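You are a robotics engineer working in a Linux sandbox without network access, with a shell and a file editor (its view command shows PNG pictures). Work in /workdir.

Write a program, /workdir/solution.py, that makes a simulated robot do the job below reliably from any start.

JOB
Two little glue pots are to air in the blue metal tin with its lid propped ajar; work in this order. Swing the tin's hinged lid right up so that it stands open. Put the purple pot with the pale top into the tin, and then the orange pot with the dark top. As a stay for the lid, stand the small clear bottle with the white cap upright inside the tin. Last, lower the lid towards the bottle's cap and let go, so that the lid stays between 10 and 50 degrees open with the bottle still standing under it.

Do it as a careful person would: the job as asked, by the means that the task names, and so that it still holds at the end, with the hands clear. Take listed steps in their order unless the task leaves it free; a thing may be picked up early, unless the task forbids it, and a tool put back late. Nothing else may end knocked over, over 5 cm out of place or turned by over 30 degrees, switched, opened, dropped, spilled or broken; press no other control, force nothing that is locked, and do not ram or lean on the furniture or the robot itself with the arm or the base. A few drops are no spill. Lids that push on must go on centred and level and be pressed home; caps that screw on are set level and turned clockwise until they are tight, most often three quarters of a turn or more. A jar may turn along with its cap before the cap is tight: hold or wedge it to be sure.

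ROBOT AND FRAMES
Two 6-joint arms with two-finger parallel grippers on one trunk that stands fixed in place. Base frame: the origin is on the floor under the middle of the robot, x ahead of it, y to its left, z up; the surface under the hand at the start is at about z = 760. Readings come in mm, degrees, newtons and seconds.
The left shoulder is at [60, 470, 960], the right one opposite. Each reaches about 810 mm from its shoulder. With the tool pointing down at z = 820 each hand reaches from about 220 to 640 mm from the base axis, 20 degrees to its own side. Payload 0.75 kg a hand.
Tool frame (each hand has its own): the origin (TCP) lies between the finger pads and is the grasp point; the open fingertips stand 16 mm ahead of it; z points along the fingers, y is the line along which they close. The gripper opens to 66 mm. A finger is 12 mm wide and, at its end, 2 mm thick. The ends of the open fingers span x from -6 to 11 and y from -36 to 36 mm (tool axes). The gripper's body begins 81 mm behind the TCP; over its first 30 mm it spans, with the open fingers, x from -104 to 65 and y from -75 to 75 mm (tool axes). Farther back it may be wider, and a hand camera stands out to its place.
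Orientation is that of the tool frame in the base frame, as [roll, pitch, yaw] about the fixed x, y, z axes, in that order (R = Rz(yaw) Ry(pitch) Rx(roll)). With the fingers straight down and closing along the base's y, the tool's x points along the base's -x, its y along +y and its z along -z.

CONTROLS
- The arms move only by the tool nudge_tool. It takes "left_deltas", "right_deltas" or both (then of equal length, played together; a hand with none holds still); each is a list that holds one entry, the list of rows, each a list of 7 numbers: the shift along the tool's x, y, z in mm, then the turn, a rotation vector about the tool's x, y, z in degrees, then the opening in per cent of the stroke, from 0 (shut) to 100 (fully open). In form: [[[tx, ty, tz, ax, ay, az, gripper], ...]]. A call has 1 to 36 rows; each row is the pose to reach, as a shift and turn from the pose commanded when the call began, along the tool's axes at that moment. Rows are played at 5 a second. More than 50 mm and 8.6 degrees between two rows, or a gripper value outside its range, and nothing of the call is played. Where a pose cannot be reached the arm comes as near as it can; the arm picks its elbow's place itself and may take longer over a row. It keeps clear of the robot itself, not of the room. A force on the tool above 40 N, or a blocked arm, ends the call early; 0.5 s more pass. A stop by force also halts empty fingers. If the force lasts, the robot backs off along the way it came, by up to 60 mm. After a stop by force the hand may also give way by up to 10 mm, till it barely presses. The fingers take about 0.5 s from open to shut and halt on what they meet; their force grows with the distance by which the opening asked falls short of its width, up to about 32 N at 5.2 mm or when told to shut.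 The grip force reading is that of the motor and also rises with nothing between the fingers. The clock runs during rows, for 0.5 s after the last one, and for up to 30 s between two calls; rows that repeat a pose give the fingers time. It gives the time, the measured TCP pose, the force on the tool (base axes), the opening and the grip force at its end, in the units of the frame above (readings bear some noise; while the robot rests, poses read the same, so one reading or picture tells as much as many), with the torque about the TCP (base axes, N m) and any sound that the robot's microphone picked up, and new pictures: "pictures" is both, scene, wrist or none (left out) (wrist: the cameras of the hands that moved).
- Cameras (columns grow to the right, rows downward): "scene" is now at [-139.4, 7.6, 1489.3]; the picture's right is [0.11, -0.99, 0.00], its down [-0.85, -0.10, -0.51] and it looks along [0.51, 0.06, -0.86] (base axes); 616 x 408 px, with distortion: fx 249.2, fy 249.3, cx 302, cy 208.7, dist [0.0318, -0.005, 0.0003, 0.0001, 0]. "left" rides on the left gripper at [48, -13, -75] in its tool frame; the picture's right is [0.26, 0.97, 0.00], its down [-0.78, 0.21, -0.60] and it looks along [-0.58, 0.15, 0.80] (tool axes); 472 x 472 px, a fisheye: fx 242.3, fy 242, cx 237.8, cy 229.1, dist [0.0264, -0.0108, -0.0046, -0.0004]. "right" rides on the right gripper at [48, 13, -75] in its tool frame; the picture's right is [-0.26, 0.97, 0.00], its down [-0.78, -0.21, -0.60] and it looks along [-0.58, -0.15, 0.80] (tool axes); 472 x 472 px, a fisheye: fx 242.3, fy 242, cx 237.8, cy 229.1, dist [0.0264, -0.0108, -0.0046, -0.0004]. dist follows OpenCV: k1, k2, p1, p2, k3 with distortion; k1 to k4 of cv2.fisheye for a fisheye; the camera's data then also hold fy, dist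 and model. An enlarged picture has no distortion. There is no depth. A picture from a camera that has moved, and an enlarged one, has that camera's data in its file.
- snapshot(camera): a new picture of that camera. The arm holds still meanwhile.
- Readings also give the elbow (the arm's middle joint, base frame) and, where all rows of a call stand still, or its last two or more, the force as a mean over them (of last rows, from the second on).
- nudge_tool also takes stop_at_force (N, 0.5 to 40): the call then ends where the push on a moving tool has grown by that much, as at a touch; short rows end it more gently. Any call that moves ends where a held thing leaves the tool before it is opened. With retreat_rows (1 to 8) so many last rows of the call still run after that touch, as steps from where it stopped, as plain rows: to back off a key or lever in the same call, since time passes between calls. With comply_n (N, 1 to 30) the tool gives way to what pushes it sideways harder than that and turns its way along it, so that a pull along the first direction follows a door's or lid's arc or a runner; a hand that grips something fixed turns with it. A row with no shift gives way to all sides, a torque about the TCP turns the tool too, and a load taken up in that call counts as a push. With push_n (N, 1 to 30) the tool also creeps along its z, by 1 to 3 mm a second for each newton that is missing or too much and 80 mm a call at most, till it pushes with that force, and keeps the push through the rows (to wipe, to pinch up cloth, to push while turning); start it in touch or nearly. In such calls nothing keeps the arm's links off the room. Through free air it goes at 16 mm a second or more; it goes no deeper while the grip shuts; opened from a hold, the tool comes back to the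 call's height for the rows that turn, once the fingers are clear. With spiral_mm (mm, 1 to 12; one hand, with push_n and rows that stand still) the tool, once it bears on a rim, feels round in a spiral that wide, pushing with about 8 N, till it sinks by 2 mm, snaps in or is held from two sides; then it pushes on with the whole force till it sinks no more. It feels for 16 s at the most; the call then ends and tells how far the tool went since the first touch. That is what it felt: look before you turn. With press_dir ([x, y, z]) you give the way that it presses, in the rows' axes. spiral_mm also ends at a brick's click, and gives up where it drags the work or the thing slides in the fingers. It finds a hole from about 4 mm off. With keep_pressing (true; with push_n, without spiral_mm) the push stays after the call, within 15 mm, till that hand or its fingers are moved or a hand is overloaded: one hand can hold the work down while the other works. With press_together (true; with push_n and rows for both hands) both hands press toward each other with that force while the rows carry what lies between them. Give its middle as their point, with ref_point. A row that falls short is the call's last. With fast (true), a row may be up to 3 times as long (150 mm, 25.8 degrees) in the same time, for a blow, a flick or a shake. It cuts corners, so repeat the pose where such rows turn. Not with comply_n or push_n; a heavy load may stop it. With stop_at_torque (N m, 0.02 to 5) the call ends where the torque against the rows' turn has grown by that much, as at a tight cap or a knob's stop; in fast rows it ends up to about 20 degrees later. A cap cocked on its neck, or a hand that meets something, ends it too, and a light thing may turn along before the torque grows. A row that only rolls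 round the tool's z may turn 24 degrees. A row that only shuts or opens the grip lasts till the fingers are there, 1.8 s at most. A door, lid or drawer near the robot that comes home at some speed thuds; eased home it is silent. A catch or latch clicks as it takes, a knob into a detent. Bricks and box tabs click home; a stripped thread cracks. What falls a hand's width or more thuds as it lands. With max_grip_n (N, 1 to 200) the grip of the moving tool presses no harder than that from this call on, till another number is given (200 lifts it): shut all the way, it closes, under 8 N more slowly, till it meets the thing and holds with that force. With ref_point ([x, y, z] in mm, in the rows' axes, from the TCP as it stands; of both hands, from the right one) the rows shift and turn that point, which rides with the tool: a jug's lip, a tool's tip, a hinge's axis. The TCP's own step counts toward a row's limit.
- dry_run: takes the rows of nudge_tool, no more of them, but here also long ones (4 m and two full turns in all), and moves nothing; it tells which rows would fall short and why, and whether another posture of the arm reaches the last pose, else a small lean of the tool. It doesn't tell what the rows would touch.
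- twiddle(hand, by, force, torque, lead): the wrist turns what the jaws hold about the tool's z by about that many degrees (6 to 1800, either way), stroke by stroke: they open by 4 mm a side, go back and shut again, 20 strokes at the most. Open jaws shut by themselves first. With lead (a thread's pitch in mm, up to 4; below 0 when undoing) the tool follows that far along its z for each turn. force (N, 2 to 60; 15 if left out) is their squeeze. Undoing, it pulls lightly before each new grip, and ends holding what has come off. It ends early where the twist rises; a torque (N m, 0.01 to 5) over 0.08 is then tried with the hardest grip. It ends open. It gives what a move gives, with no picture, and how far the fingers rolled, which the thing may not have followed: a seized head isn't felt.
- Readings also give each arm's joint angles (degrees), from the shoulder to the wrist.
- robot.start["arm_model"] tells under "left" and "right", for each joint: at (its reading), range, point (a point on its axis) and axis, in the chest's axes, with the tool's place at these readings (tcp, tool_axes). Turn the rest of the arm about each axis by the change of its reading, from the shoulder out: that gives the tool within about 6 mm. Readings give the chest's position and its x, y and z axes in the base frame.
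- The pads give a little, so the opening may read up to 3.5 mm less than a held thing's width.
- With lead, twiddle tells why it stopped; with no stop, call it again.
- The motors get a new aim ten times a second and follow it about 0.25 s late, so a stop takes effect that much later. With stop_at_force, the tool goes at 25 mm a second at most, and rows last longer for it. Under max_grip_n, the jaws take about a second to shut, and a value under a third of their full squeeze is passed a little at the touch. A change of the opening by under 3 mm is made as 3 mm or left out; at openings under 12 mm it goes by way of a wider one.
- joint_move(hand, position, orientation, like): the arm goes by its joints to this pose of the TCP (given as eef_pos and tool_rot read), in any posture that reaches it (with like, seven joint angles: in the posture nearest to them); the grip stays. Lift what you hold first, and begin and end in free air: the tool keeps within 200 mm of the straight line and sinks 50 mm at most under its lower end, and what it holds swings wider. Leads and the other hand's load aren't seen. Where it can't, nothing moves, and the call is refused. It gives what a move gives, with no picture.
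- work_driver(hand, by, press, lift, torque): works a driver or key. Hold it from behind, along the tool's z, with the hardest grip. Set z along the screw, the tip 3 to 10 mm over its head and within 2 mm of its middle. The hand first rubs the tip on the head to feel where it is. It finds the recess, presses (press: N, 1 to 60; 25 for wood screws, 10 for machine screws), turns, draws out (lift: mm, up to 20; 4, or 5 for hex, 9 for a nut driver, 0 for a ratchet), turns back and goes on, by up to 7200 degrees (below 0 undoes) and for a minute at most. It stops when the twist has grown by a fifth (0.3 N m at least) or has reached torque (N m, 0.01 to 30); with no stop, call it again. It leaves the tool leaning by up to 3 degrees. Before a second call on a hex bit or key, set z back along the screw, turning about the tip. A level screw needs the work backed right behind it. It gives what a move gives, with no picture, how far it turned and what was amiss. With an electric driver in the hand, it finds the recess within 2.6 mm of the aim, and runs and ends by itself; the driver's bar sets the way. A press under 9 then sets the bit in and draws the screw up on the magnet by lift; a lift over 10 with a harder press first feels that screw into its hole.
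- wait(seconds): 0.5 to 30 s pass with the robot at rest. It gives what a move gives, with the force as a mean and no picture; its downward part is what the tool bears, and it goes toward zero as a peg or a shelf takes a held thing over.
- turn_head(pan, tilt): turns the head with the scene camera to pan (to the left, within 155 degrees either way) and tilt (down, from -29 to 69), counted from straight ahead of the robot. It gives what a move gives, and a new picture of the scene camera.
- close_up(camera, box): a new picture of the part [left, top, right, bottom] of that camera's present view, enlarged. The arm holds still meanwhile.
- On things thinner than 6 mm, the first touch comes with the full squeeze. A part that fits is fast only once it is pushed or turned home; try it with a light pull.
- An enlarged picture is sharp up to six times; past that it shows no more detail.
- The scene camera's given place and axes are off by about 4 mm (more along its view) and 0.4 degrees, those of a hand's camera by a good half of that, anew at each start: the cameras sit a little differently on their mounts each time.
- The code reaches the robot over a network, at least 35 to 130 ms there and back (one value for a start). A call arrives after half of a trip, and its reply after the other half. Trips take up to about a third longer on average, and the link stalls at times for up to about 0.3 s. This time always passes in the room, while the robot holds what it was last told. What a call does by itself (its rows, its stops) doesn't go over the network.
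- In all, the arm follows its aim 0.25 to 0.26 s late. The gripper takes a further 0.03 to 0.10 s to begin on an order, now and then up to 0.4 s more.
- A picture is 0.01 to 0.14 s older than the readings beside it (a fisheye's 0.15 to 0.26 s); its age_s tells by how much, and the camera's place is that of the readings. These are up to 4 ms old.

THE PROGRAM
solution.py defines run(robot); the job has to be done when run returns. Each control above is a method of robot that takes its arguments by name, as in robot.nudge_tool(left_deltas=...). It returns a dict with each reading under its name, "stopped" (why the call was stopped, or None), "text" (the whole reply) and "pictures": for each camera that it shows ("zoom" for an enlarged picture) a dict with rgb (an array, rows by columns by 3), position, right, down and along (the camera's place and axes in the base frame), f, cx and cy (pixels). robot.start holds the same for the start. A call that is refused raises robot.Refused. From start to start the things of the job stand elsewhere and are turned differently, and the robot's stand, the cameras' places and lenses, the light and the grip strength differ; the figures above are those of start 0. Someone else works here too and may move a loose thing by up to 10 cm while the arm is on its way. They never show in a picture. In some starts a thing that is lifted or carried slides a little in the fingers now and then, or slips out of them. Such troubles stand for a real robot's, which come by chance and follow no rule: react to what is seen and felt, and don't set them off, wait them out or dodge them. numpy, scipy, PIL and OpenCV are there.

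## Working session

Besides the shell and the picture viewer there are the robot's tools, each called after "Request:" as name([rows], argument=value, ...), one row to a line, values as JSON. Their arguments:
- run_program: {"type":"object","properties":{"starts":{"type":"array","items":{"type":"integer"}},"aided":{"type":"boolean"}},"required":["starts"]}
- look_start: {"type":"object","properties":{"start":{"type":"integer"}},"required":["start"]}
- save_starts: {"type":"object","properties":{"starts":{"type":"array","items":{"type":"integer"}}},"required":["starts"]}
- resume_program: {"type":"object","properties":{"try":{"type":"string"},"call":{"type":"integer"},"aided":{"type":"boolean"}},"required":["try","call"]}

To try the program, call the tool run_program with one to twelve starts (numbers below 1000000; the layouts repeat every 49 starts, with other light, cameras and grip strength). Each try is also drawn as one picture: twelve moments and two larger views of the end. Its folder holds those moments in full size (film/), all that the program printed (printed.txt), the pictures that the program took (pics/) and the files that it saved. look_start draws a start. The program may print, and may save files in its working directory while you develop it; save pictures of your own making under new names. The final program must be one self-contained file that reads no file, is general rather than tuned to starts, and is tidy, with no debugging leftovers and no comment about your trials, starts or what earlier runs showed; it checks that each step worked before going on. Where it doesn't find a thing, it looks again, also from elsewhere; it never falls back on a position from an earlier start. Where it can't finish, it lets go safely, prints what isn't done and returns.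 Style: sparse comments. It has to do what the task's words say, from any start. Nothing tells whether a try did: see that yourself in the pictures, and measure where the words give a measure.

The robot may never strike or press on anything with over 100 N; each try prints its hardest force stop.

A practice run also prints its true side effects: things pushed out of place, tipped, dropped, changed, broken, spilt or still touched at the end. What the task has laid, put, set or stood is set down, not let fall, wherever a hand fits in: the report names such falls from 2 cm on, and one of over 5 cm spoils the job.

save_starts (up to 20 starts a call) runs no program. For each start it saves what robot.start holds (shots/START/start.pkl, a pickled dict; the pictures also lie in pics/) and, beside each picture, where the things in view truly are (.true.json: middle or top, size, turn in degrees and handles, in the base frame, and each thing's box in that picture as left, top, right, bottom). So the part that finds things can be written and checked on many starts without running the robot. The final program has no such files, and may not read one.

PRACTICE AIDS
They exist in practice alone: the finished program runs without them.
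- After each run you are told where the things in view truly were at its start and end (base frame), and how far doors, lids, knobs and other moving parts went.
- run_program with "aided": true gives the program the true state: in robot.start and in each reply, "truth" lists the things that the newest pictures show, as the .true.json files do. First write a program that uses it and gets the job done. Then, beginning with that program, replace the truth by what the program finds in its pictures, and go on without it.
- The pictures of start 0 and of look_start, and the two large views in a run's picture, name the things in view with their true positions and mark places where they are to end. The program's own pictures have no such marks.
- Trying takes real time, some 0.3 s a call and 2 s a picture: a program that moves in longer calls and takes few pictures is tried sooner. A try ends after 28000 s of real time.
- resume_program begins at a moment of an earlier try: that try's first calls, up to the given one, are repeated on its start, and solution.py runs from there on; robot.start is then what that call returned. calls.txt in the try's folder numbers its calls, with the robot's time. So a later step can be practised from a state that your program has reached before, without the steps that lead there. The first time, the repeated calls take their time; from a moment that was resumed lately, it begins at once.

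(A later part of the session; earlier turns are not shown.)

```bash
cd /workdir/dev; cat p4_plan.py
```

```text
def chain(a, b):
    """Balls (x, y, z, radius) that fill a tapering rod."""
    a, b = np.array(a, float), np.array(b, float)
    length, along, balls = norm(b[:3] - a[:3]), 0.0, [a]
    while along < length:
        along += max(balls[-1][3], 3.5)
        balls.append(a + (b - a) * min(along / length, 1))
    return np.array(balls)


@cache
def hand_balls(side, opening):
    """Balls round the hand in the tool's frame, with room for error."""
    camera_y = 15 if side == "right" else -15
    parts = [[(56, camera_y, -82, 20), (35, camera_y, -85, 18), (-85, 0, -118, 39), (-50, 0, -115, 32)],
             chain((-13, -60, -93, 23), (-13, 60, -93, 23)), chain((19, -60, -93, 23), (19, 60, -93, 23)),
             chain((0, 0, -125, 40), (0, 0, -HAND_LENGTH, 42))]
    for sign in (-1, 1):
        tip, root = sign * (opening / 2 + 1), sign * (opening / 2 + 11.5)
        parts += [chain((-0.3, tip, 14.5, 2), (-7, root, -42, 14)), chain((6.9, tip, 14.5, 2), (12, root, -42, 14)),
                  [(20, root, -46, 15), (-14, root, -56, 16), (3, root, -68, 27)]]
    return np.concatenate(parts)


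def solid(frame, low, high, rounding=0.0):
    """A box, grown sideways by rounding: its inverse frame, middle, half size and rounding."""
    low, high = np.array(low, float), np.array(high, float)
    return np.linalg.inv(frame), (low + high) / 2, (high - low) / 2, rounding


def distance_to(points, middle, half, rounding):
    q = np.abs(points - middle) - half
    flat = np.hypot(np.maximum(q[..., 0], 0), np.maximum(q[..., 1], 0)) - rounding
    flat += np.minimum(np.maximum(q[..., 0], q[..., 1]), 0)
    return np.hypot(np.maximum(flat, 0), np.maximum(q[..., 2], 0)) + np.minimum(np.maximum(flat, q[..., 2]), 0)


def room_solids(middle, back):
    """The bench, the robot's deck, and what stands behind the work, which lies about y = middle up to x = back."""
    far = 3000
    boxes = [((-far, -far, 0), (far, far, BENCH_Z)), ((-far, -far, 0), (175, far, BENCH_Z + 85)),
             ((back, -far, 0), (far, far, BENCH_Z + 40)), ((660, -far, 0), (far, far, BENCH_Z + 130)),
             ((max(back, 545), -far, 0), (far, middle - 290, far)), ((back, middle + 170, 0), (far, far, BENCH_Z + 80))]
    return [solid(np.eye(4), *box) for box in boxes]


def wall_solids(tin):
    walls = []
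    for axis, side in grid([0, 1], [0, 1]):
        box = TIN_BOX.copy()
        box[1 - side, axis] = box[side, axis] + (2 - 4 * side)
        walls.append(solid(tin.body(), *box))
    return walls


def lid_solids(tin, angle=None):
    return [solid(tin.lid(angle), *box) for box in (LID_BOX, TAB_BOX)]


def risks(hand, poses, opening, solids, load=None, least_radius=0.0):
    """For each pose, how near it comes to things and to the arm's limits; infinite where it will not do."""
    shape, poses = np.shape(poses)[:-1], np.reshape(poses, (-1, 6))
    joints, elbow, wrist = hand.posture(poses)
    slack, span = np.minimum(joints - JOINT_RANGE[0], JOINT_RANGE[1] - joints), norm(wrist - hand.shoulder)
    risk = np.exp(-np.maximum(slack, 0) / 6).sum(1) + (np.maximum(span - EASY_REACH, 0) / 12) ** 2
    risk[(slack < 0).any(1) | (span > REACH)] = np.inf
    for bad in hand.bad_poses:
        gap = poses - bad
        gap[:, 3] = wrap(gap[:, 3])
        risk += 2 * np.exp(-(norm(gap * POSE_SCALE / [3, 3, 3, 1, 1, 1]) / 25) ** 2)
    some = np.flatnonzero(np.isfinite(risk))
    balls = hand_balls(hand.side, round(opening))
    balls = balls if load is None else np.concatenate([balls, load])
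    shares, thickness = np.transpose(FOREARM_BALLS)
    arm = wrist[some, None] + shares[:, None] * (elbow - wrist)[some, None]
    points = np.concatenate([apply(tool_frame(poses[some]), balls[:, :3]), arm], 1)
    radii = np.maximum(np.r_[balls[:, 3], thickness], least_radius)
    for into, *size in solids:
        gaps = distance_to(apply(into if into.ndim == 2 else into[some], points), *size) - radii
        clear = gaps.min(1) > 0
        near = (np.maximum(gaps, 0) / np.clip(radii / 2 + 3, 4, 12)).min(1)
        risk[some] += np.where(clear, 3 * np.exp(-near), np.inf)
        some, points = some[clear], points[clear]
    return risk.reshape(shape)


def route(hand, start, goal, opening, solids, load=None):
    """Corners of a clear path from start to goal, and its toll. A load keeps its lean and stays low."""
    def risk(poses):
        return risks(hand, poses, opening, solids, load, TRAVEL_RADIUS)

    path = unwound(hand.shoulder, [start, goal])
    straight = risk(polyline(path, 15))
    if straight.max() < min(max(straight[0], straight[-1]) + 0.5, 20):
        return path, norm((path[1] - path[0]) * POSE_SCALE) * (1 + 1.5 * straight.mean())
    random, rounds = np.random.default_rng(0), 0
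    for attempt in range(8):
        spread = np.array([90, 90, 70, 40, 25 * (load is None), 0]) * (0.4 if rounds else 1 + attempt / 5)
        count = 250 if rounds else 700 * (1 + attempt)
        line = polyline(path, 10)
        nodes = line[random.integers(len(line), size=count)] + spread * random.random((count, 1)) * random.normal(size=(count, 6))
        nodes = np.concatenate([path, nodes[risk(nodes) < 8]])
        near = cKDTree(nodes * POSE_SCALE).query(nodes * POSE_SCALE, min(9, len(nodes)))[1]
        pairs = np.r_[np.c_[np.repeat(near[:, 0], near.shape[1]), near.ravel()], grid(*[np.arange(len(path))] * 2)]
        a, b = np.unique(np.sort(pairs[pairs[:, 0] != pairs[:, 1]]), axis=0).T
        lengths = norm((nodes[b] - nodes[a]) * POSE_SCALE)
        counts = (lengths // 18 + 1).astype(int)
        edge = np.repeat(np.arange(len(a)), counts)
        share = (np.arange(len(edge)) - (np.cumsum(counts) - counts)[edge] + 0.5) / counts[edge]
        poses = nodes[a[edge]] + share[:, None] * (nodes[b] - nodes[a])[edge]
        toll = 1 + 1.5 * risk(poses) + (load is not None) * np.maximum(poses[:, 2] - path[[0, -1], 2].max(), 0) / 30
        cost = np.bincount(edge, toll) * lengths / counts + 5
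        free = np.isfinite(cost)
        graph = csr_matrix((cost[free], (a[free], b[free])), shape=(len(nodes),) * 2)
        total, before = dijkstra(graph, False, len(path) - 1, return_predecessors=True)
        if np.isfinite(total[0]):
            order = [0]
            while before[order[-1]] >= 0:
                order.append(before[order[-1]])
            path, least, rounds = nodes[order], total[0], rounds + 1
        if rounds == 3 or (attempt == 2 and not rounds):
            break
    if not rounds:
        raise Trouble(f"no clear way for the {hand.side} hand")
    return path, least


def unwound(shoulder, poses):
    """The same poses with headings that do not wind the wrist up between them."""
    poses = np.array(poses, float)
    outward = bearing(poses[..., :3] - shoulder)
    poses[..., 3] = outward + wrap(poses[..., 3] - outward)
    return poses


def polyline(corners, spacing):
    """Poses after the first corner, through the others, about so many millimetres apart."""
    steps = np.diff(corners, axis=0)
    along = np.r_[0, np.cumsum(np.maximum(norm(steps[:, :3]), norm(steps[:, 3:]) * 3) + 1e-6)]
    at = np.linspace(0, along[-1], int(along[-1] / spacing) + 2)[1:]
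    return np.transpose([np.interp(at, along, column) for column in np.transpose(corners)])


@dataclass
class Swing:
    """A way of moving the lid with the fingertips at the sides of its tab, about which they pivot."""
    hand: Hand
    flip: int
    tilt: float
    angles: np.ndarray = None
    leans: np.ndarray = None
    cost: float = np.inf

    def pinch(self):
        """The point of the tool that goes to the tab."""
        return TIP - [0, 0, PINCH_DEPTH]

    def angle(self, tin):
        """The lid's angle at which the hand now is."""
        point = apply(self.hand.frame(), [self.pinch()])[0]
        return float(bearing(np.array([HINGE_Y - tin.local(point[:2])[1], point[2] - HINGE_Z])))

    def pose(self, tin, angle, lean=None, out=0.0):
        if lean is None:
            order = np.argsort(self.angles)
            lean = np.interp(angle, self.angles[order], self.leans[order])
        at = apply(tin.lid(angle), (TAB_PINCH + np.multiply.outer(out, [0, 1, 0]))[..., None, :])[..., 0, :]
        return pose_with(self.pinch(), at, tin.yaw + 90 * self.flip, self.flip * lean, self.tilt)

    def way_in(self, tin, angle, lean=None):
        """From the pose for looking at the tab to the pose for pinching it."""
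        beside = self.pose(tin, angle, lean, out=10)
        return np.array([backed(beside, TAB_VIEW), backed(beside, TAB_VIEW / 2), beside, self.pose(tin, angle, lean)])

    def arc(self, tin, end, rise):
        """From where the hand is to an angle. Near the top it bears inwards: a pull would lift and drag the tin."""
        start = self.angle(tin)
        angles = np.linspace(start, end, int(abs(end - start) / 2) + 2)
        inwards = INWARDS * np.clip(np.minimum(np.abs(angles - start) / 5, (angles - 30) / 30), 0, 1)
        poses = self.pose(tin, angles, out=-inwards)
        poses[:, 2] += np.linspace(rise, 0, len(poses))
        return poses[1:]

    def plan(self, tin, end, solids):
        """Choose the lean at each angle so that the arm stays clear and moves smoothly."""
        angles = np.linspace(tin.angle, end, int(abs(end - tin.angle) / 5) + 2)
        leans = np.arange(-84.0, 100, 4)
        angle, lean = grid(angles, leans).T
        poses, askew = self.pose(tin, angle, lean), np.abs(lean + angle - 90)
        solids = solids + wall_solids(tin)

        def plate(angle):
            return [solid(tin.lid(angle), LID_BOX[0], LID_BOX[1] - [0, 5, 0])]

        cost = risks(self.hand, poses, TAB_WIDTH, solids + plate(angle)) + (np.maximum(askew - 60, 0) / 35) ** 2
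        cost = np.where(askew > 128, np.inf, cost).reshape(len(angles), -1)
        for k in (0, -1):
            cost[k] += 3 * risks(self.hand, self.way_in(tin, angles[k], leans), FULL_OPENING, solids + plate(angles[k])).max(0)
        joints = self.hand.posture(poses)[0].reshape(len(angles), len(leans), 6)
        total, trail = cost[0], []
        for k in range(1, len(angles)):
            swept = np.abs(joints[k][:, None] - joints[k - 1]).max(-1)
            pivot = (leans[:, None] + angles[k]) - (leans + angles[k - 1])
            options = total + (swept / 14) ** 2 + (pivot / 14) ** 2 + np.where(swept > 28, np.inf, 0)
            trail.append(options.argmin(1))
            total = options.min(1) + cost[k]
        picks = [total.argmin()]
        for back in trail[::-1]:
            picks.append(back[picks[-1]])
        cost = total.min() / len(angles) + (self.tilt / 6) ** 2 + 0.2 * (self.flip * leans[picks].mean() < 0)
        return replace(self, angles=angles, leans=leans[picks[::-1]], cost=cost)


def plan_swings(hands, tin, end, solids):
    """All the ways there are of taking the lid to an angle, the best first."""
    swings = []
    for hand in hands:
        away = np.sign(tin.local(hand.shoulder[:2])[0])
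        swings += [Swing(hand, flip, tilt * away * flip).plan(tin, end, solids) for flip in (1, -1) for tilt in (0, 4, 8)]
    return sorted((swing for swing in swings if np.isfinite(swing.cost)), key=lambda swing: swing.cost)


@dataclass
class Stances:
    """Ways down to a grip on a thing, each with the thing's foot, the lean for setting it down and a cost."""
    feet: np.ndarray
    ways: np.ndarray
    leans: np.ndarray
    costs: np.ndarray

    def __getitem__(self, index):
        return Stances(self.feet[index], self.ways[index], self.leans[index], self.costs[index])

    def leaning(self, lean):
        return self[self.leans == lean]


def stances(hand, thing, solids, feet=None):
    """Ways of taking a thing from where it is or, with feet, of leaving it at one of those places."""
    tipping = min(thing.tipped, 90) * (feet is None)
    thing, feet = (thing, thing.foot[None]) if feet is None else (thing.righted(), feet)
    in_tin = (feet[:, 2] > BENCH_Z).all()
    opening, rise = (RELEASE_OPENING, 85) if in_tin else (FULL_OPENING, 45 + thing.height / 4)
    aligned = 0 < tipping and thing.tipped < 135
    index, heading, lean = grid(np.arange(len(feet)), np.arange(0, 360, 180 if aligned else 15), CARRY_LEANS).T
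    feet, sense = feet[index.astype(int)], np.where(aligned & (heading > 0), -1, 1)
    poses = unwound(hand.shoulder, thing.pose(feet, heading + aligned * thing.heading, lean - sense * tipping))
    risk = risks(hand, poses, opening, solids)
    feet, poses, lean, risk = (part[np.isfinite(risk)] for part in (feet, poses, lean, risk))
    awkward = (poses[:, 4] / 30) ** 2 + (hand.posture(poses)[0][:, 5] / 130) ** 2
    near, options = shifted(poses, z=8), []
    for far in [shifted(near, z=rise)] + [backed(near, rise)] * (not in_tin):
        ways = np.stack([far, (2 * far + near) / 3, (far + 2 * near) / 3, near, poses], 1)
        worst = np.maximum(risks(hand, far, opening, solids, None, TRAVEL_RADIUS), risks(hand, ways[:, 1:3], opening, solids).max(1))
        options.append((feet, ways, lean, np.maximum(risk, worst) + awkward))
    found = Stances(*map(np.concatenate, zip(*options)))
    return found[np.isfinite(found.costs)]


@dataclass
class Carry:
    hand: Hand
    take: Stances
    leave: Stances
    cost: float


def pair_up(hand, takes, leaves):
    """For each lean, the take and the leave that go best together."""
    carries = []
    for lean in CARRY_LEANS:
        a, b = takes.leaning(lean), leaves.leaning(lean)
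        total = a.costs[:, None] + b.costs + (np.subtract.outer(a.ways[:, 0, 3], b.ways[:, 0, 3]) / 100) ** 2
        if np.isfinite(total).any():
            i, j = np.unravel_index(total.argmin(), total.shape)
            carries.append(Carry(hand, a[i], b[j], total[i, j]))
    return carries


def plan_carries(hands, thing, solids, feet):
    """Ways of taking a thing to one of these places, the best first."""
    carries = [carry for hand in hands
               for carry in pair_up(hand, stances(hand, thing, solids), stances(hand, thing, solids, feet))]
    return sorted(carries, key=lambda carry: carry.cost)


def plan_relays(hands, thing, solids, later_solids, bench_feet, tin_feet):
    """Ways of moving a thing to where it can be fetched from later. The costs include that second carry."""
    takes = {hand: stances(hand, thing, solids) for hand in hands}
    leaves = {hand: stances(hand, thing, later_solids, tin_feet) for hand in hands}
    relays = []
    for foot in bench_feet:
        stops = {hand: stances(hand, thing, later_solids, foot[None]) for hand in hands}
        onward = [carry.cost for hand in hands for carry in pair_up(hand, stops[hand], leaves[hand])]
        if onward:
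            extra = min(onward) + 3 + norm(foot - thing.foot) / 200
            relays += [replace(c, cost=c.cost + extra) for hand in hands for c in pair_up(hand, takes[hand], stops[hand])]
    return relays


def viewpoint(hands, target, solids):
    """The hand and pose from which a place is best seen from above."""
    back, heading, lean = grid([170, 220, 270], np.arange(0, 360, 30), [-30, -10, 10, 30]).T
    options = []
    for hand in hands:
        poses = pose_with(np.c_[np.full(len(back), 10), 0 * back, back], target, heading, lean)
        eyes = (tool_frame(poses) @ hand.mount)[:, :3, 3]
        cost = risks(hand, poses, FULL_OPENING, solids, None, 25) + norm(eyes[:, :2] - target[:2]) / 60 + back / 200
        options.append((cost.min(), hand, poses[cost.argmin()]))
    cost, hand, pose = min(options, key=lambda option: option[0])
    return (hand, pose) if np.isfinite(cost) else (None, None)
```

```bash
cd /workdir/dev; cat p5_job.py
```

```text
class Job:
    """Looks, does the first step that is still open, and looks again."""

    def __init__(self, robot):
        self.robot, self.head = robot, Head(robot)
        self.hands = [Hand(robot, side) for side in ("right", "left")]
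        self.things = job_things()
        self.bottle = self.things[-1]
        self.tin = self.bench = self.middle = None
        self.way_out, self.loads, self.tries = {}, {}, Counter()

    def prepare(self):
        """Map the bench and learn where cameras and fingertips truly are."""
        for hand in self.hands:
            hand.jump(hand.rest)
        self.head.turn(0, 55)
        tiles = [self.head.zoom_picture(grid([215, 505], [y - 170, y + 170], [BENCH_Z])) for y in (-440, -145, 145, 440)]
        self.bench = BenchMap([self.head.view(tile) for tile in tiles])
        for hand in self.hands:
            if not (hand.find_bearings(self.bench, 0) or hand.find_bearings(self.bench, 50)):
                raise Trouble(f"the {hand.side} hand could not find its bearings")
        calibrate_scene(self.head, self.hands, self.bench)
        self.bench = BenchMap([self.head.view(tile) for tile in tiles])

    def surroundings(self, without=None):
        known = [thing for thing in self.things if thing.foot is not None]
        back = max([520] + [thing.foot[0] + THING_RADIUS + 8 for thing in known])
        return room_solids(self.middle, back) + [thing.solid() for thing in known if thing is not without]

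    def solids(self, without=None, angle=None):
        return wall_solids(self.tin) + lid_solids(self.tin, angle) + self.surroundings(without)

    def way_to(self, hand, goal, opening=FULL_OPENING, load=None):
        """A clear path. A hand that has got too near to something first rises clear of it."""
        for rise in 0, 30, 80:
            with suppress(Trouble):
                return route(hand, shifted(hand.pose, z=rise), goal, opening, self.solids(), load)[0]
        raise Trouble(f"no clear way for the {hand.side} hand")

    def travel(self, hand, goal):
        hand.follow(self.way_to(hand, goal))

    def zoom(self, points):
        view = self.head.zoom(points)
        for hand in self.hands:
            for hull in hand.hulls():
                view.hide(hull)
        return view

    def move_tin(self, tin):
        for thing in self.things:
            if thing.in_tin:
                thing.foot = tin.moved_from(self.tin, thing.foot)
        self.middle = tin.y if self.middle is None else self.middle
        self.tin = tin

    def resting_angle(self):
        """The angle of the lowered lid: shut, or lying on the near edge of the bottle's cap."""
        if not self.bottle.in_tin:
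            return 0.0
        out = HINGE_Y - self.tin.local(self.bottle.foot[:2])[1] - self.bottle.top_radius
        return float(np.degrees(np.arctan2(TIN_FLOOR_Z + self.bottle.height - HINGE_Z, out)))

    def tin_zoom(self, states, margin):
        corners = [apply(states[0].body(), grid(*TIN_BOX.T))] + [apply(tin.lid(), grid(*LID_BOX.T)) for tin in states]
        return self.zoom(np.concatenate(corners)[:, None] + grid([-margin, margin], [-margin, margin], [0]))

    def tin_candidates(self):
        """Views with guesses of the tin in them, the likeliest first."""
        def guesses(view):
            if not self.tin:
                return sum(shut_tin_guesses(view), [])
            return states + [guess for state in states[:3] for guess in shifted_tin_guesses(view, state)]

        if self.tin:
            angles = dict.fromkeys([self.tin.angle, self.resting_angle(), LID_OPEN, 0.0, 91.0, 78.0, 65.0])
            states = [replace(self.tin, angle=angle) for angle in angles]
            yield self.tin_zoom(states, 30), states
            view = self.tin_zoom(states, 120)
            yield view, guesses(view)
        for pair in shut_tin_guesses(self.head.whole()):
            yield self.tin_zoom(pair, 50), pair
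        if all(hand.is_resting() for hand in self.hands):
            for hand in self.hands:
                hand.follow([(340, 0.35 * hand.rest[1], hand.rest[2] + 40, 0, 20, 0)])
                view = hand.look(self.bench)
                hand.follow([hand.rest])
                yield view, guesses(view)

    def find_tin(self):
        best, most = None, 0.0
        for looks, (view, guesses) in enumerate(self.tin_candidates()):
            for guess in guesses:
                tin, score = fit_distant_tin(view, guess)
                if self.tin:
                    score += 0.06 * tin.is_like(self.tin) - (norm(self.tin.local([tin.x, tin.y])) > 180)
                if score > most and is_tin_place([tin.x, tin.y]):
                    best, most = tin, score
            LOG("scene tin", best, most)
            if most > (0.8 if looks else 0.85):
                break
        if most < 0.72:
            raise Trouble("the tin was not found")
        self.move_tin(best)

    def check_tin(self, hand):
        """Measure the tin afresh from a hand's camera. Gives how much higher it lies than the hand reckons."""
        view = hand.look(self.bench)
        if hand in self.loads:
            balls = Thing.load(*self.loads[hand])
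            view.hide(apply(hand.frame(), (balls[:, None, :3] + 0.7 * balls[:, None, 3:] * grid(*[[-1, 1]] * 3)).reshape(-1, 3)))
        share, tin, rise = fit_near_tin(view, self.tin, hand.frame()[:3, 3])
        LOG("wrist tin", tin, rise, f"all={share:.2f}")
        if share < 0.55:
            raise Trouble("the tin is not where it was")
        self.move_tin(tin)
        return rise

    def spot(self, thing, view, low, high, allowance=0.0):
        """Look for the top of a standing thing within a rectangle, and note its place."""
        floor_z = self.tin.floor_z((low + high) / 2)
        for score, foot in find_tops(view, thing, np.maximum(low, WORK_LOW), np.minimum(high, WORK_HIGH), floor_z):
            top = foot + [0, 0, thing.height]
            rivals = [other.top_rim().mean(0) for other in self.things if other is not thing and other.foot is not None]
            taken = any(norm(view.at_height(rival, top[2]) - top) < 10 for rival in rivals)
            LOG("spot", thing.name, score, foot, taken)
            if score > thing.least_score - allowance and not taken:
                floor_z = self.tin.floor_z(foot[:2])
                thing.foot, thing.tipped = np.r_[view.at_height(top, floor_z + thing.height)[:2], floor_z], 0.0
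                return True
        return False

    def spot_closely(self, thing, view, low, high, allowance=0.0):
        """Look for a thing with a hand's camera, whether it stands or has fallen."""
        if self.spot(thing, view, low, high, allowance) and (thing is not self.bottle or thing.adopt(*fit_thing(view, thing, 5))):
            return
        thing.foot = None
        for share, guess in find_fallen(view, thing, np.maximum(low - 60, WORK_LOW), np.minimum(high + 60, WORK_HIGH), self.tin.floor_z)[:1]:
            LOG("fallen", thing.name, share, guess.foot, guess.tipped, guess.heading)
            thing.adopt(share - 0.05, guess)

    def check_thing(self, thing, hand, radius):
        """Measure a thing afresh from a hand's camera."""
        before, view = copy(thing), hand.look(self.bench)
        if not ((thing.tipped or thing is self.bottle) and thing.adopt(*fit_thing(view, thing, radius / 2 + 2))):
            self.spot_closely(thing, view, before.foot[:2] - radius, before.foot[:2] + radius, 0.2)
        if thing.foot is None or norm(thing.foot - before.foot) > 1.5 * radius or norm(thing.axis() - before.axis()) > 0.4:
            raise Trouble(f"the {thing.name} is not where it should be")

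    def find_from_head(self, thing):
        places = [] if thing.foot is None else [thing.foot[:2]]
        places += [np.array([400, self.middle + dy]) for dy in sorted((-330, -110, 110, 330), reverse=thing is self.bottle)]
        for place in places:
            low, high = place - [175, 130], place + [175, 130]
            view = self.zoom(grid(*zip(low - 20, high + 20), [BENCH_Z + thing.height]))
            if self.spot(thing, view, low, high) or (thing.foot is not None and self.hidden(thing, view.eye)):
                return True
        return False

    def hidden(self, thing, eye):
        return any(behind_box(box, *(apply(np.linalg.inv(frame), p) for p in ([eye], thing.top_rim()))).any()
                   for frame, box in ((self.tin.body(), TIN_BOX), (self.tin.lid(), LID_BOX)))

    def find_from_hands(self, thing):
        """Look into and behind the tin, and then along the bench."""
        thing.foot = None
        for dx, dy in (0, 0), (40, -190), (40, 190), (-170, 0), (0, -350), (0, 350):
            target = np.array([self.tin.x + dx, self.tin.y + dy, BENCH_Z])
            hand, pose = viewpoint(self.hands, target, self.solids())
            if hand and thing.foot is None:
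                self.travel(hand, pose)
                self.spot_closely(thing, hand.look(self.bench), target[:2] - 160, target[:2] + 160)
                self.travel(hand, hand.rest)

    def survey(self):
        """Find the tin, and those things that the scene camera can tell something new about."""
        self.find_tin()
        if self.tin.angle < PROPPED[0] and self.bottle.placed:
            self.bottle.foot, self.bottle.placed = None, False
        for thing in self.things:
            put_away = thing.in_tin and not (thing is self.bottle and self.tin.angle > 65)
            if thing.foot is None or not (put_away or thing.tipped):
                if not self.find_from_head(thing):
                    self.find_from_hands(thing)
                thing.placed &= thing.in_tin and not thing.tipped

    def choose_swing(self, end):
        for swing in plan_swings(self.hands, self.tin, end, self.surroundings())[:6]:
            with suppress(Trouble):
                goal = swing.way_in(self.tin, self.tin.angle)[0]
                return swing, route(swing.hand, swing.hand.pose, goal, FULL_OPENING, self.solids())[0]
        raise Trouble("no hand can move the lid")

    def pinch_tab(self, end):
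        """Take hold of the lid for a swing to an angle. Gives the swing and the tab's seeming rise."""
        swing, path = self.choose_swing(end)
        hand = swing.hand
        LOG("swing", hand.side, swing.flip, swing.tilt, swing.leans[::3], swing.cost)
        hand.follow(path)
        rise = self.check_tin(hand)
        way = shifted(swing.way_in(self.tin, self.tin.angle), z=rise)
        self.way_out[hand] = way[::-1]
        hand.follow(way[:3], 8)
        rise = (rise + self.check_tin(hand)) / 2
        hand.arrive(shifted(swing.way_in(self.tin, self.tin.angle), z=rise)[2:], 3)
        LOG("at tab", hand.miss())
        hand.grasp(TAB_WIDTH, 15)
        return swing, rise

    def swing_lid(self, end):
        swing, rise = self.pinch_tab(end)
        hand = swing.hand
        try:
            hand.follow(swing.arc(self.tin, end, rise), 7)
            LOG("lid", end, hand.miss(), hand.opening)
        except Trouble:
            if hand.held_width and swing.angle(self.tin) < 95:
                hand.follow(swing.arc(self.tin, self.tin.angle, 0), 7)
            raise
        finally:
            angle = swing.angle(self.tin)
            self.way_out[hand] = swing.way_in(self.tin, angle)[::-1]
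            self.tin = replace(self.tin, angle=LID_OPEN if angle > 100 else angle if angle > 65 else self.resting_angle())

    def easier_place(self):
        """A place close by where the tin's lid would be much easier to reach, if there is one."""
        def awkwardness(tin):
            plans = [plan_swings(self.hands, replace(tin, angle=a), b, self.surroundings()) for a, b in ((0, LID_OPEN), (LID_OPEN, 20))]
            return sum(swings[0].cost if swings else 20 for swings in plans)

        now = awkwardness(self.tin)
        if now < 4.5:
            return None
        shifts = TIN_SLIDE * turn(2, np.arange(90, 271, 45))[:, :2, 0]
        tins = [replace(self.tin, x=self.tin.x + dx, y=self.tin.y + dy) for dx, dy in shifts]
        feet = np.array([thing.foot[:2] for thing in self.things if thing.foot is not None and not thing.in_tin]).reshape(-1, 2)
        options = [(now - awkwardness(tin), tin) for tin in tins if (tin.outside_by(feet) > 45).all()]
        return best_of(options + [(1.5, None)], 1)[0]

    def slide_tin(self, to):
        """Draw the shut tin along by its tab."""
        dx, dy = to.x - self.tin.x, to.y - self.tin.y
        hand = self.pinch_tab(0.0)[0].hand
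        self.way_out[hand] = shifted(self.way_out[hand], dx, dy)
        hand.follow([shifted(hand.pose, dx, dy)], 3)
        self.move_tin(replace(self.tin, x=self.tin.x + dx, y=self.tin.y + dy))

    def open_lid(self):
        """Swing the lid up; but first move what would then be hard to reach."""
        if not self.tin.angle and not self.tries["slide"] and (place := self.easier_place()):
            self.slide_tin(place)
            self.tries["slide"] += 1
            return
        for thing in self.things:
            if thing.foot is not None and not thing.in_tin and not self.tries["aside", thing]:
                carries = self.carries(thing)
                if carries and carries[0].leave.feet[2] == BENCH_Z:
                    self.tries["aside", thing] += 1
                    return self.carry(thing, [carry for carry in carries if carry.leave.feet[2] == BENCH_Z])
        self.tries["swing"] += 1
        self.swing_lid(LID_OPEN - 1)

    def tin_feet(self, thing):
        """Free places on the tin's floor; those for the bottle give a safe angle of the lid."""
        ys = np.arange(-54, 19 if thing is self.bottle else 55, 18)
        return self.free(thing, apply(self.tin.body(), grid(np.arange(-90, 91, 22.5), ys, [TIN_FLOOR_Z])), 48)

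    def bench_feet(self, thing):
        feet = grid(np.arange(275, 480, 40), self.middle + np.arange(-300, 301, 40), [BENCH_Z])
        by_tab = norm((feet - apply(self.tin.lid(0), [TAB_PINCH]))[:, :2]) < 70 + thing.height * (self.tin.angle < 90)
        return self.free(thing, feet[(self.tin.outside_by(feet[:, :2]) > 45) & self.bench.is_bare(feet) & ~by_tab], 70)

    def free(self, thing, feet, gap):
        others = [other.foot for other in self.things if other is not thing and other.foot is not None]
        return feet[np.all([norm(feet - foot) > gap for foot in others + [np.zeros(3)]], 0)]

    def carries(self, thing):
        """Ways of getting a thing into the open tin, if need be by way of the bench, the best first."""
        solids, feet = self.solids(thing, LID_OPEN), self.tin_feet(thing)
        if thing is not self.bottle and self.bottle.foot is not None:
            later = plan_carries(self.hands, self.bottle, self.solids(self.bottle, LID_OPEN), self.tin_feet(self.bottle))
            kept = later[0].leave.feet if later else apply(self.tin.body(), [(0, -18, TIN_FLOOR_Z)])
            feet = feet[norm(feet - kept) > 48]
        carries = [] if thing.righted().tipped else plan_carries(self.hands, thing, solids, feet)
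        if not carries or carries[0].cost > 9:
            carries += plan_relays(self.hands, thing, self.solids(thing), solids, self.bench_feet(thing), feet)
        return sorted(carries, key=lambda carry: carry.cost)

    def carry(self, thing, carries):
        """Make the best of these carries that has clear ways."""
        best, least = None, np.inf
        for carry in carries[:8]:
            if carry.cost + 1 < least:
                with suppress(Trouble):
                    hand, over_take = carry.hand, carry.take.ways[0]
                    there, _ = route(hand, hand.pose, over_take, FULL_OPENING, self.solids())
                    onward, toll = route(hand, over_take, carry.leave.ways[0], 2 * THING_RADIUS, self.solids(thing), thing.load(carry.take.leans))
                    if carry.cost + toll / 300 < least:
                        best, least = (carry, there, onward), carry.cost + toll / 300
        if best is None:
            raise Trouble(f"no hand can move the {thing.name}")
        carry, there, onward = best
        LOG("carry", thing.name, carry.hand.side, carry.cost, carry.take.ways[-1], carry.leave.ways[-1], len(onward), onward[:, 2].max())
        carry.hand.follow(there)
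        self.pick_up(carry.hand, thing, carry.take)
        self.set_down(carry.hand, onward, carry.leave)

    def put_in(self, thing):
        """A thing that has dropped into the tin is set down afresh, unless it cannot be got at there."""
        if thing.foot is None:
            raise Trouble(f"the {thing.name} was not found")
        self.tries["again", thing] += thing.in_tin
        if thing.in_tin and self.tries["again", thing] > 3 and not (thing is self.bottle and thing.tipped):
            thing.placed = True
        else:
            self.carry(thing, self.carries(thing))

    def pick_up(self, hand, thing, take):
        planned = copy(thing)

        def aimed_way(radius):
            self.check_thing(thing, hand, radius)
            shift = thing.grip_point(thing.foot) - planned.grip_point(planned.foot)
            return take.ways + np.r_[shift, wrap(thing.heading - planned.heading) * (0 < thing.tipped < 135), 0, 0]

        way = aimed_way(12)
        self.way_out[hand] = way[::-1]
        if thing.in_tin:
            hand.release(RELEASE_OPENING)
        hand.follow(way[:-1], 10)
        way = aimed_way(6)
        hand.arrive(way[-2:], 3.5)
        LOG("at thing", hand.miss())
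        hand.grasp(2 * THING_RADIUS, thing.grip_force)
        LOG("width", hand.opening)
        self.loads[hand], thing.foot, thing.placed = (thing, take.leans), None, False
        hand.follow(way[-2::-1], 8)
        del self.way_out[hand]

    def set_down(self, hand, path, leave):
        thing, foot, before = self.loads[hand][0], leave.feet, self.tin
        hand.follow(path, 15)
        if foot[2] > BENCH_Z:
            try:
                self.check_tin(hand)
            except Trouble:
                self.find_tin()
                if not self.tin.is_like(before):
                    raise
            foot = self.tin.moved_from(before, foot)
        way = shifted(leave.ways, *(foot - leave.feet))
        self.way_out[hand] = way[::-1]
        hand.follow(way[:-1], 10)
        hand.follow([shifted(way[-1], z=-1)], 3)
        LOG("at floor", hand.miss(), hand.opening)
        hand.release(RELEASE_OPENING)
        thing.foot, thing.tipped, thing.heading = foot, thing.righted().tipped, way[-1, 3]
        self.back_out(hand)
        self.check_thing(thing, hand, 15)
        thing.placed = thing.in_tin

    def put_aside(self, hand):
        """Set down on the bench what a hand still holds."""
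        with suppress(Trouble):
            self.find_tin()
        thing, lean = self.loads[hand]
        leaves = stances(hand, thing, self.solids(), self.bench_feet(thing)).leaning(lean)
        for k in np.argsort(leaves.costs + norm((leaves.ways[:, 0] - hand.pose) * POSE_SCALE) / 100)[:1]:
            self.set_down(hand, self.way_to(hand, leaves[k].ways[0], 2 * THING_RADIUS, thing.load(lean)), leaves[k])

    def back_out(self, hand):
        """Leave the way the hand came in. It lets go of the lid, but not of a thing."""
        if not (hand.held_width and hand in self.loads):
            self.loads.pop(hand, None)
            if hand.grip < 50:
                hand.release(FULL_OPENING if hand.opening > 42 else RELEASE_OPENING)
        way = self.way_out.pop(hand, [])
        if len(way):
            hand.follow(way[norm(way[:, :3] - hand.frame()[:3, 3]).argmin():], 8)
        if hand.grip < 100 and hand not in self.loads:
            hand.release(FULL_OPENING)

    def clear_hands(self):
        for hand in self.hands:
            self.back_out(hand)
            if hand in self.loads:
                self.put_aside(hand)
            if not hand.is_resting():
                self.travel(hand, hand.rest)
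                hand.jump(hand.rest)

    def left_to_do(self):
        """The steps that are still open, by name."""
        angle = self.tin.angle if self.tin else 0.0
        waiting = [thing for thing in self.things if not thing.placed]
        steps = {}
        if angle < ((100 if self.tries["swing"] < 3 else 85) if waiting else 65):
            steps["open the lid"] = self.open_lid
        steps |= {f"put the {thing.name} into the tin": partial(self.put_in, thing) for thing in waiting}
        steps["lower the lid onto the bottle"] = lambda: self.swing_lid(self.resting_angle() + 0.8)
        return steps if waiting or not PROPPED[0] < angle < PROPPED[1] else {}

    def work(self):
        """Go on until all is done or one step has been tried too often."""
        name = None
        while self.tries[name] < MOST_TRIES:
            name = "look round"
            try:
                self.clear_hands()
                self.survey()
                if not self.left_to_do():
                    return
                name, step = next(iter(self.left_to_do().items()))
                LOG("NEXT", name)
                step()
            except (Trouble, self.robot.Refused) as trouble:
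                print(f"Trying to {name}: {trouble}.")
                for hand in self.hands:
                    hand.bad_poses += [hand.pose] * (not hand.is_resting())
            self.tries[name] += 1
        self.clear_hands()
        self.survey()


def run(robot):
    job = Job(robot)
    try:
        job.prepare()
        job.work()
    except (Trouble, robot.Refused) as trouble:
        print(f"Giving up: {trouble}.")
    left = job.left_to_do()
    print(f"Not done: {'; '.join(left)}." if left else f"Done: the lid rests on the bottle, {job.tin.angle:.0f} degrees open.")
```

```bash
cd /workdir/dev; cat dev.sh mk.sh devwrap.py ed.py replay.py show.py x_drop.py x_fallen.py sim0.py
```

```text
#!/bin/bash
# dev.sh [-x extra.py] [RUN NCALLS]
cd /workdir/dev; ./mk.sh; cat lib.py devwrap.py > ../solution.py
while [ "$1" = -x ]; do cat $2 >> ../solution.py; shift 2; done
if [ -n "$1" ]; then echo "REPLAY = ('$1', $2)" >> ../solution.py; fi
python -m py_compile ../solution.py
#!/bin/bash
# mk.sh: concatenate parts into lib.py (for offline use)
cd /workdir/dev; cat p[0-9]_*.py > lib.py


import pickle as _pickle, traceback as _tb
np.set_printoptions(precision=1, suppress=True, linewidth=200)
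_real_run = run
_out = open('log.txt', 'w')
_rec = None
REPLAY = None
def _f(v):
    if isinstance(v, (float, np.floating)): return f'{v:.2f}'
    if isinstance(v, dict): return ' '.join(f'{k}={x:.2f}' for k, x in sorted(v.items()))
    if isinstance(v, Tin): return f'Tin({v.x:.1f},{v.y:.1f},{v.yaw:.1f},{v.angle:.1f})'
    return str(v).replace('\n', '')
def LOG(*a):
    print(len(_rec.log), *map(_f, a), file=_out, flush=True)
_print = print
def print(*a, **k):
    _print(*a, **k)
    if 'file' not in k: _print(len(_rec.log), '>>', *a, file=_out, flush=True)
class _Rec:
    def __init__(s, robot):
        s._r = robot; s.start = robot.start; s.Refused = robot.Refused; s.log = []; s.last = None; s.old = []
        if REPLAY:
            s.start, s.old = _pickle.load(open(f'/workdir/runs/{REPLAY[0]}/log.pkl', 'rb')); s.old = s.old[:REPLAY[1]]
    def __getattr__(s, name):
        f = getattr(s._r, name)
        def call(**k):
            if len(s.log) < len(s.old):
                assert s.old[len(s.log)][0] == name, (len(s.log), name, s.old[len(s.log)][0])
                _, k, r = s.old[len(s.log)]
            else: r = f(**k)
            s.log.append((name, k, r))
            extra = [l for l in r.get('text', '').split('\n') if not l.startswith(('left_', 'right_', 'time_s', 'chest', 'head ')) and 'stops so far' not in l and 'times;' not in l and 'joints allow' not in l and 'taken' not in l and l.strip()]
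            if extra: LOG('  #', name, extra)
            for t in r.get('truth') or []:
                if t['name'] in ('cash tin', 'cash tin lid', 'uv glue pot', 'frame glue pot', 'alcohol bottle'):
                    s.last = s.last or {}
                    v = (t.get('now'),) if t['name'] == 'cash tin lid' else (t['centre'], t['yaw'] if t['name'] == 'cash tin' else '', t.get('tilt'))
                    if s.last.get(t['name']) != v: LOG('  T', t['name'], *v)
                    s.last[t['name']] = v
            return r
        return call
def run(robot):
    global _rec
    _rec = _Rec(robot)
    try:
        _real_run(_rec)
    except Exception:
        _tb.print_exc(); _tb.print_exc(file=_out)
    _out.flush()
    _pickle.dump((robot.start, _rec.log), open('log.pkl', 'wb'))
def sub(f,pairs):
    s=open(f).read()
    for a,b in pairs:
        assert s.count(a)==1,(f,a,s.count(a))
        s=s.replace(a,b)
    open(f,'w').write(s)
def between(f,a,b):
    s=open(f).read(); i=s.index(a); return s[i:s.index(b,i)] if b else s[i:]
from sim0 import *
from PIL import Image
from mont import mont
def replay(run,upto=None):
    """calibrated views of all pictures of a run: {call: (camera, view, truth, hand)}"""
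    st,log=pickle.load(open(f'/workdir/runs/{run}/log.pkl','rb'))
    class R: start=st
    hands={s:Hand(R,s) for s in('right','left')}; head=Head(R); T={}; out={}
    tiles=[r['pictures']['zoom'] for n,k,r in log if n=='close_up'][:4]
    bench=BenchMap([View(t) for t in tiles]); pics={'right':[],'left':[]}; cal=False
    for i,(n,k,r) in enumerate(log[:upto],1):
        T=dict(T)
        for t in r.get('truth') or []: T[t['name']]=t
        if 'right_tool_rot' in r: last=r
        for cam,p in (r.get('pictures') or {}).items():
            cam=k.get('camera',cam)
            if cam in hands:
                h=hands[cam]; h.reading=last; h.sight(p,bench); pics[cam].append(p)
                if len(pics[cam])==6: h.find_fingertips(pics[cam])
                if len(pics['left'])==6 and not cal:
                    cal=True; calibrate_scene(head,list(hands.values()),bench); bench=BenchMap([head.view(t) for t in tiles])
                if cal: out[i]=(cam,h.view(p),T,copy(h))
            elif cal: out[i]=(cam,head.view(p),T,None)
    return out
def draw(view,pts,col=(0,255,0),scale=2):
    im=cv2.resize(view.rgb.astype(np.uint8),None,fx=scale,fy=scale)
    for u,v in (view.project(pts)+.5)*scale-.5: cv2.circle(im,(int(round(np.clip(u,-99,9999))),int(round(np.clip(v,-99,9999)))),1,col,-1)
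    return im
def crop(im,view,c,half,scale=2):
    u,v=((view.project(c))*scale).astype(int); im=np.pad(im,((half,half),(half,half),(0,0)))
    u=np.clip(u,0,im.shape[1]-2*half); v=np.clip(v,0,im.shape[0]-2*half)
    return im[v:v+2*half,u:u+2*half]
def save(ims,cols,labels=None,scale=1): Image.fromarray(mont(ims,cols,scale,labels)).save('/workdir/pics/m1.png')
import sys,pickle,numpy as np; sys.path.insert(0,'/workdir')
from mont import mont
from PIL import Image
# show.py run call call ... (call numbers as in log.txt; nearest earlier picture)
st,log=pickle.load(open(f'/workdir/runs/{sys.argv[1]}/log.pkl','rb'))
ims=[];lab=[]
for a in sys.argv[2:]:
    i=int(a)-1
    while not log[i][2].get('pictures'): i-=1
    for k,p in log[i][2]['pictures'].items(): ims.append(np.asarray(p['rgb'],np.uint8)); lab.append(f'{i+1} {k}')
cols=min(len(ims),3 if max(i.shape[1] for i in ims)>500 else 4)
Image.fromarray(mont(ims,cols,min(1,1500/(cols*max(i.shape[1] for i in ims))),lab)).save('/workdir/pics/m1.png')

# practice only: let go of each thing once on its way, to exercise the recovery
_DROP = ['purple pot', 'orange pot', 'bottle']
_sd = Job.set_down
def _set_down(self, hand, path, leave):
    thing = self.loads[hand]
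    thing = thing[0] if isinstance(thing, tuple) else thing
    if thing.name in _DROP:
        _DROP.remove(thing.name)
        rng = np.random.default_rng(int(abs(self.tin.x) * 1000) + len(_DROP))
        line = polyline(path, 15); k = int(rng.uniform(0.05, 0.95) * len(line))
        hand.follow(line[:k + 1], 15)
        width, hand.held_width, hand.grip = hand.held_width, None, 70
        LOG("DROP", thing.name, k, len(line), hand.pose)
        hand.follow(line[k:k + 4], 8)
        hand.grip, hand.held_width, path = 0, width, np.r_[line[k + 3:], line[-1:], line[-1:]]
        hand.set_grip(0)
    _sd(self, hand, path, leave)
Job.set_down = _set_down

# practice only: tip things over and take pictures of them
def _tip_over(self, hand, path, leave):
    thing, held = self.loads[hand]
    rng = np.random.default_rng(int(abs(self.tin.x) * 1000) + len(thing.name))
    line = polyline(path, 15)
    order = np.argsort(np.abs(np.arange(len(line)) - (len(line) - 1 if rng.random() < 0.45 else rng.uniform(0.15, 0.6) * len(line))))
    for k in order:
        for d in (75, -75, 60, -60, 45, -45):
            goal = shifted(line[k], z=15); goal[4] += d
            seg = polyline([line[k], goal], 10)
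            if np.isfinite(risks(hand, seg, 50, self.solids(), thing.load(held))).all():
                hand.follow(line[:k + 1], 15); hand.follow([goal], 15)
                LOG("DROP", thing.name, k, len(line), d)
                hand.release(FULL_OPENING); self.loads.pop(hand)
                hand.follow([shifted(line[k], z=15)], 15)
                return
    raise Trouble("cannot tip")
def _work(self):
    self.survey()
    for _ in range(5):
        if self.tin.angle < 95:
            with suppress(Trouble): self.open_lid()
            self.clear_hands(); self.survey()
    Job.set_down = _tip_over
    for thing in self.things:
        with suppress(Trouble):
            self.put_in(thing)
        self.clear_hands()
    self.find_tin(); LOG("VIEWS")
    for thing in self.things: thing.foot = None
    def visit(target, k):
        hand, pose = viewpoint(self.hands[::k], target, self.solids())
        if hand:
            self.travel(hand, pose); hand.look(self.bench)
        return hand
    last = None
    for dx, dy in (0, 0), (40, -190), (40, 190), (-170, 0), (0, -350), (0, 350):
        with suppress(Trouble):
            hand = visit(np.array([self.tin.x + dx, self.tin.y + dy, BENCH_Z]), 1)
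            self.clear_hands()
    for name in ('uv glue pot', 'frame glue pot', 'alcohol bottle'):
        c = np.array(_rec.last[name][0], float); rng = np.random.default_rng(len(name))
        for hand in self.hands:
            heading, lean = grid(np.arange(0, 360, 15), [-42, -35, 0, 45]).T
            poses = shifted(pose_with(TIP, c, heading, lean), z=85 if c[2] < 800 else 60)
            ok = np.flatnonzero(risks(hand, poses, 66, self.solids(), None, 15) < 4)
            with suppress(Trouble):
                for k in rng.permutation(ok)[:2]:
                    self.travel(hand, poses[k]); hand.look(self.bench)
            self.clear_hands()
Job.work = _work
import sys; sys.path.insert(0,'/workdir'); sys.path.insert(0,'/workdir/dev')
from lib import *
import lib; lib.LOG=lambda *a:None
from tools_list import truth
import pickle,time
np.set_printoptions(precision=1,suppress=True,linewidth=200)
class FR:
    def __init__(s,n): s.start=pickle.load(open(f'/workdir/shots/{n}/start.pkl','rb'))
def layout(n):
    T=truth(n); r=FR(n); hands=[Hand(r,s) for s in('right','left')]
    tin=Tin(*T['cash tin']['centre'][:2],T['cash tin']['yaw'])
    return hands,tin,{k:np.array(T[v]['centre'][:2]) for k,v in dict(purple='uv glue pot',orange='frame glue pot',bottle='alcohol bottle').items()}
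```

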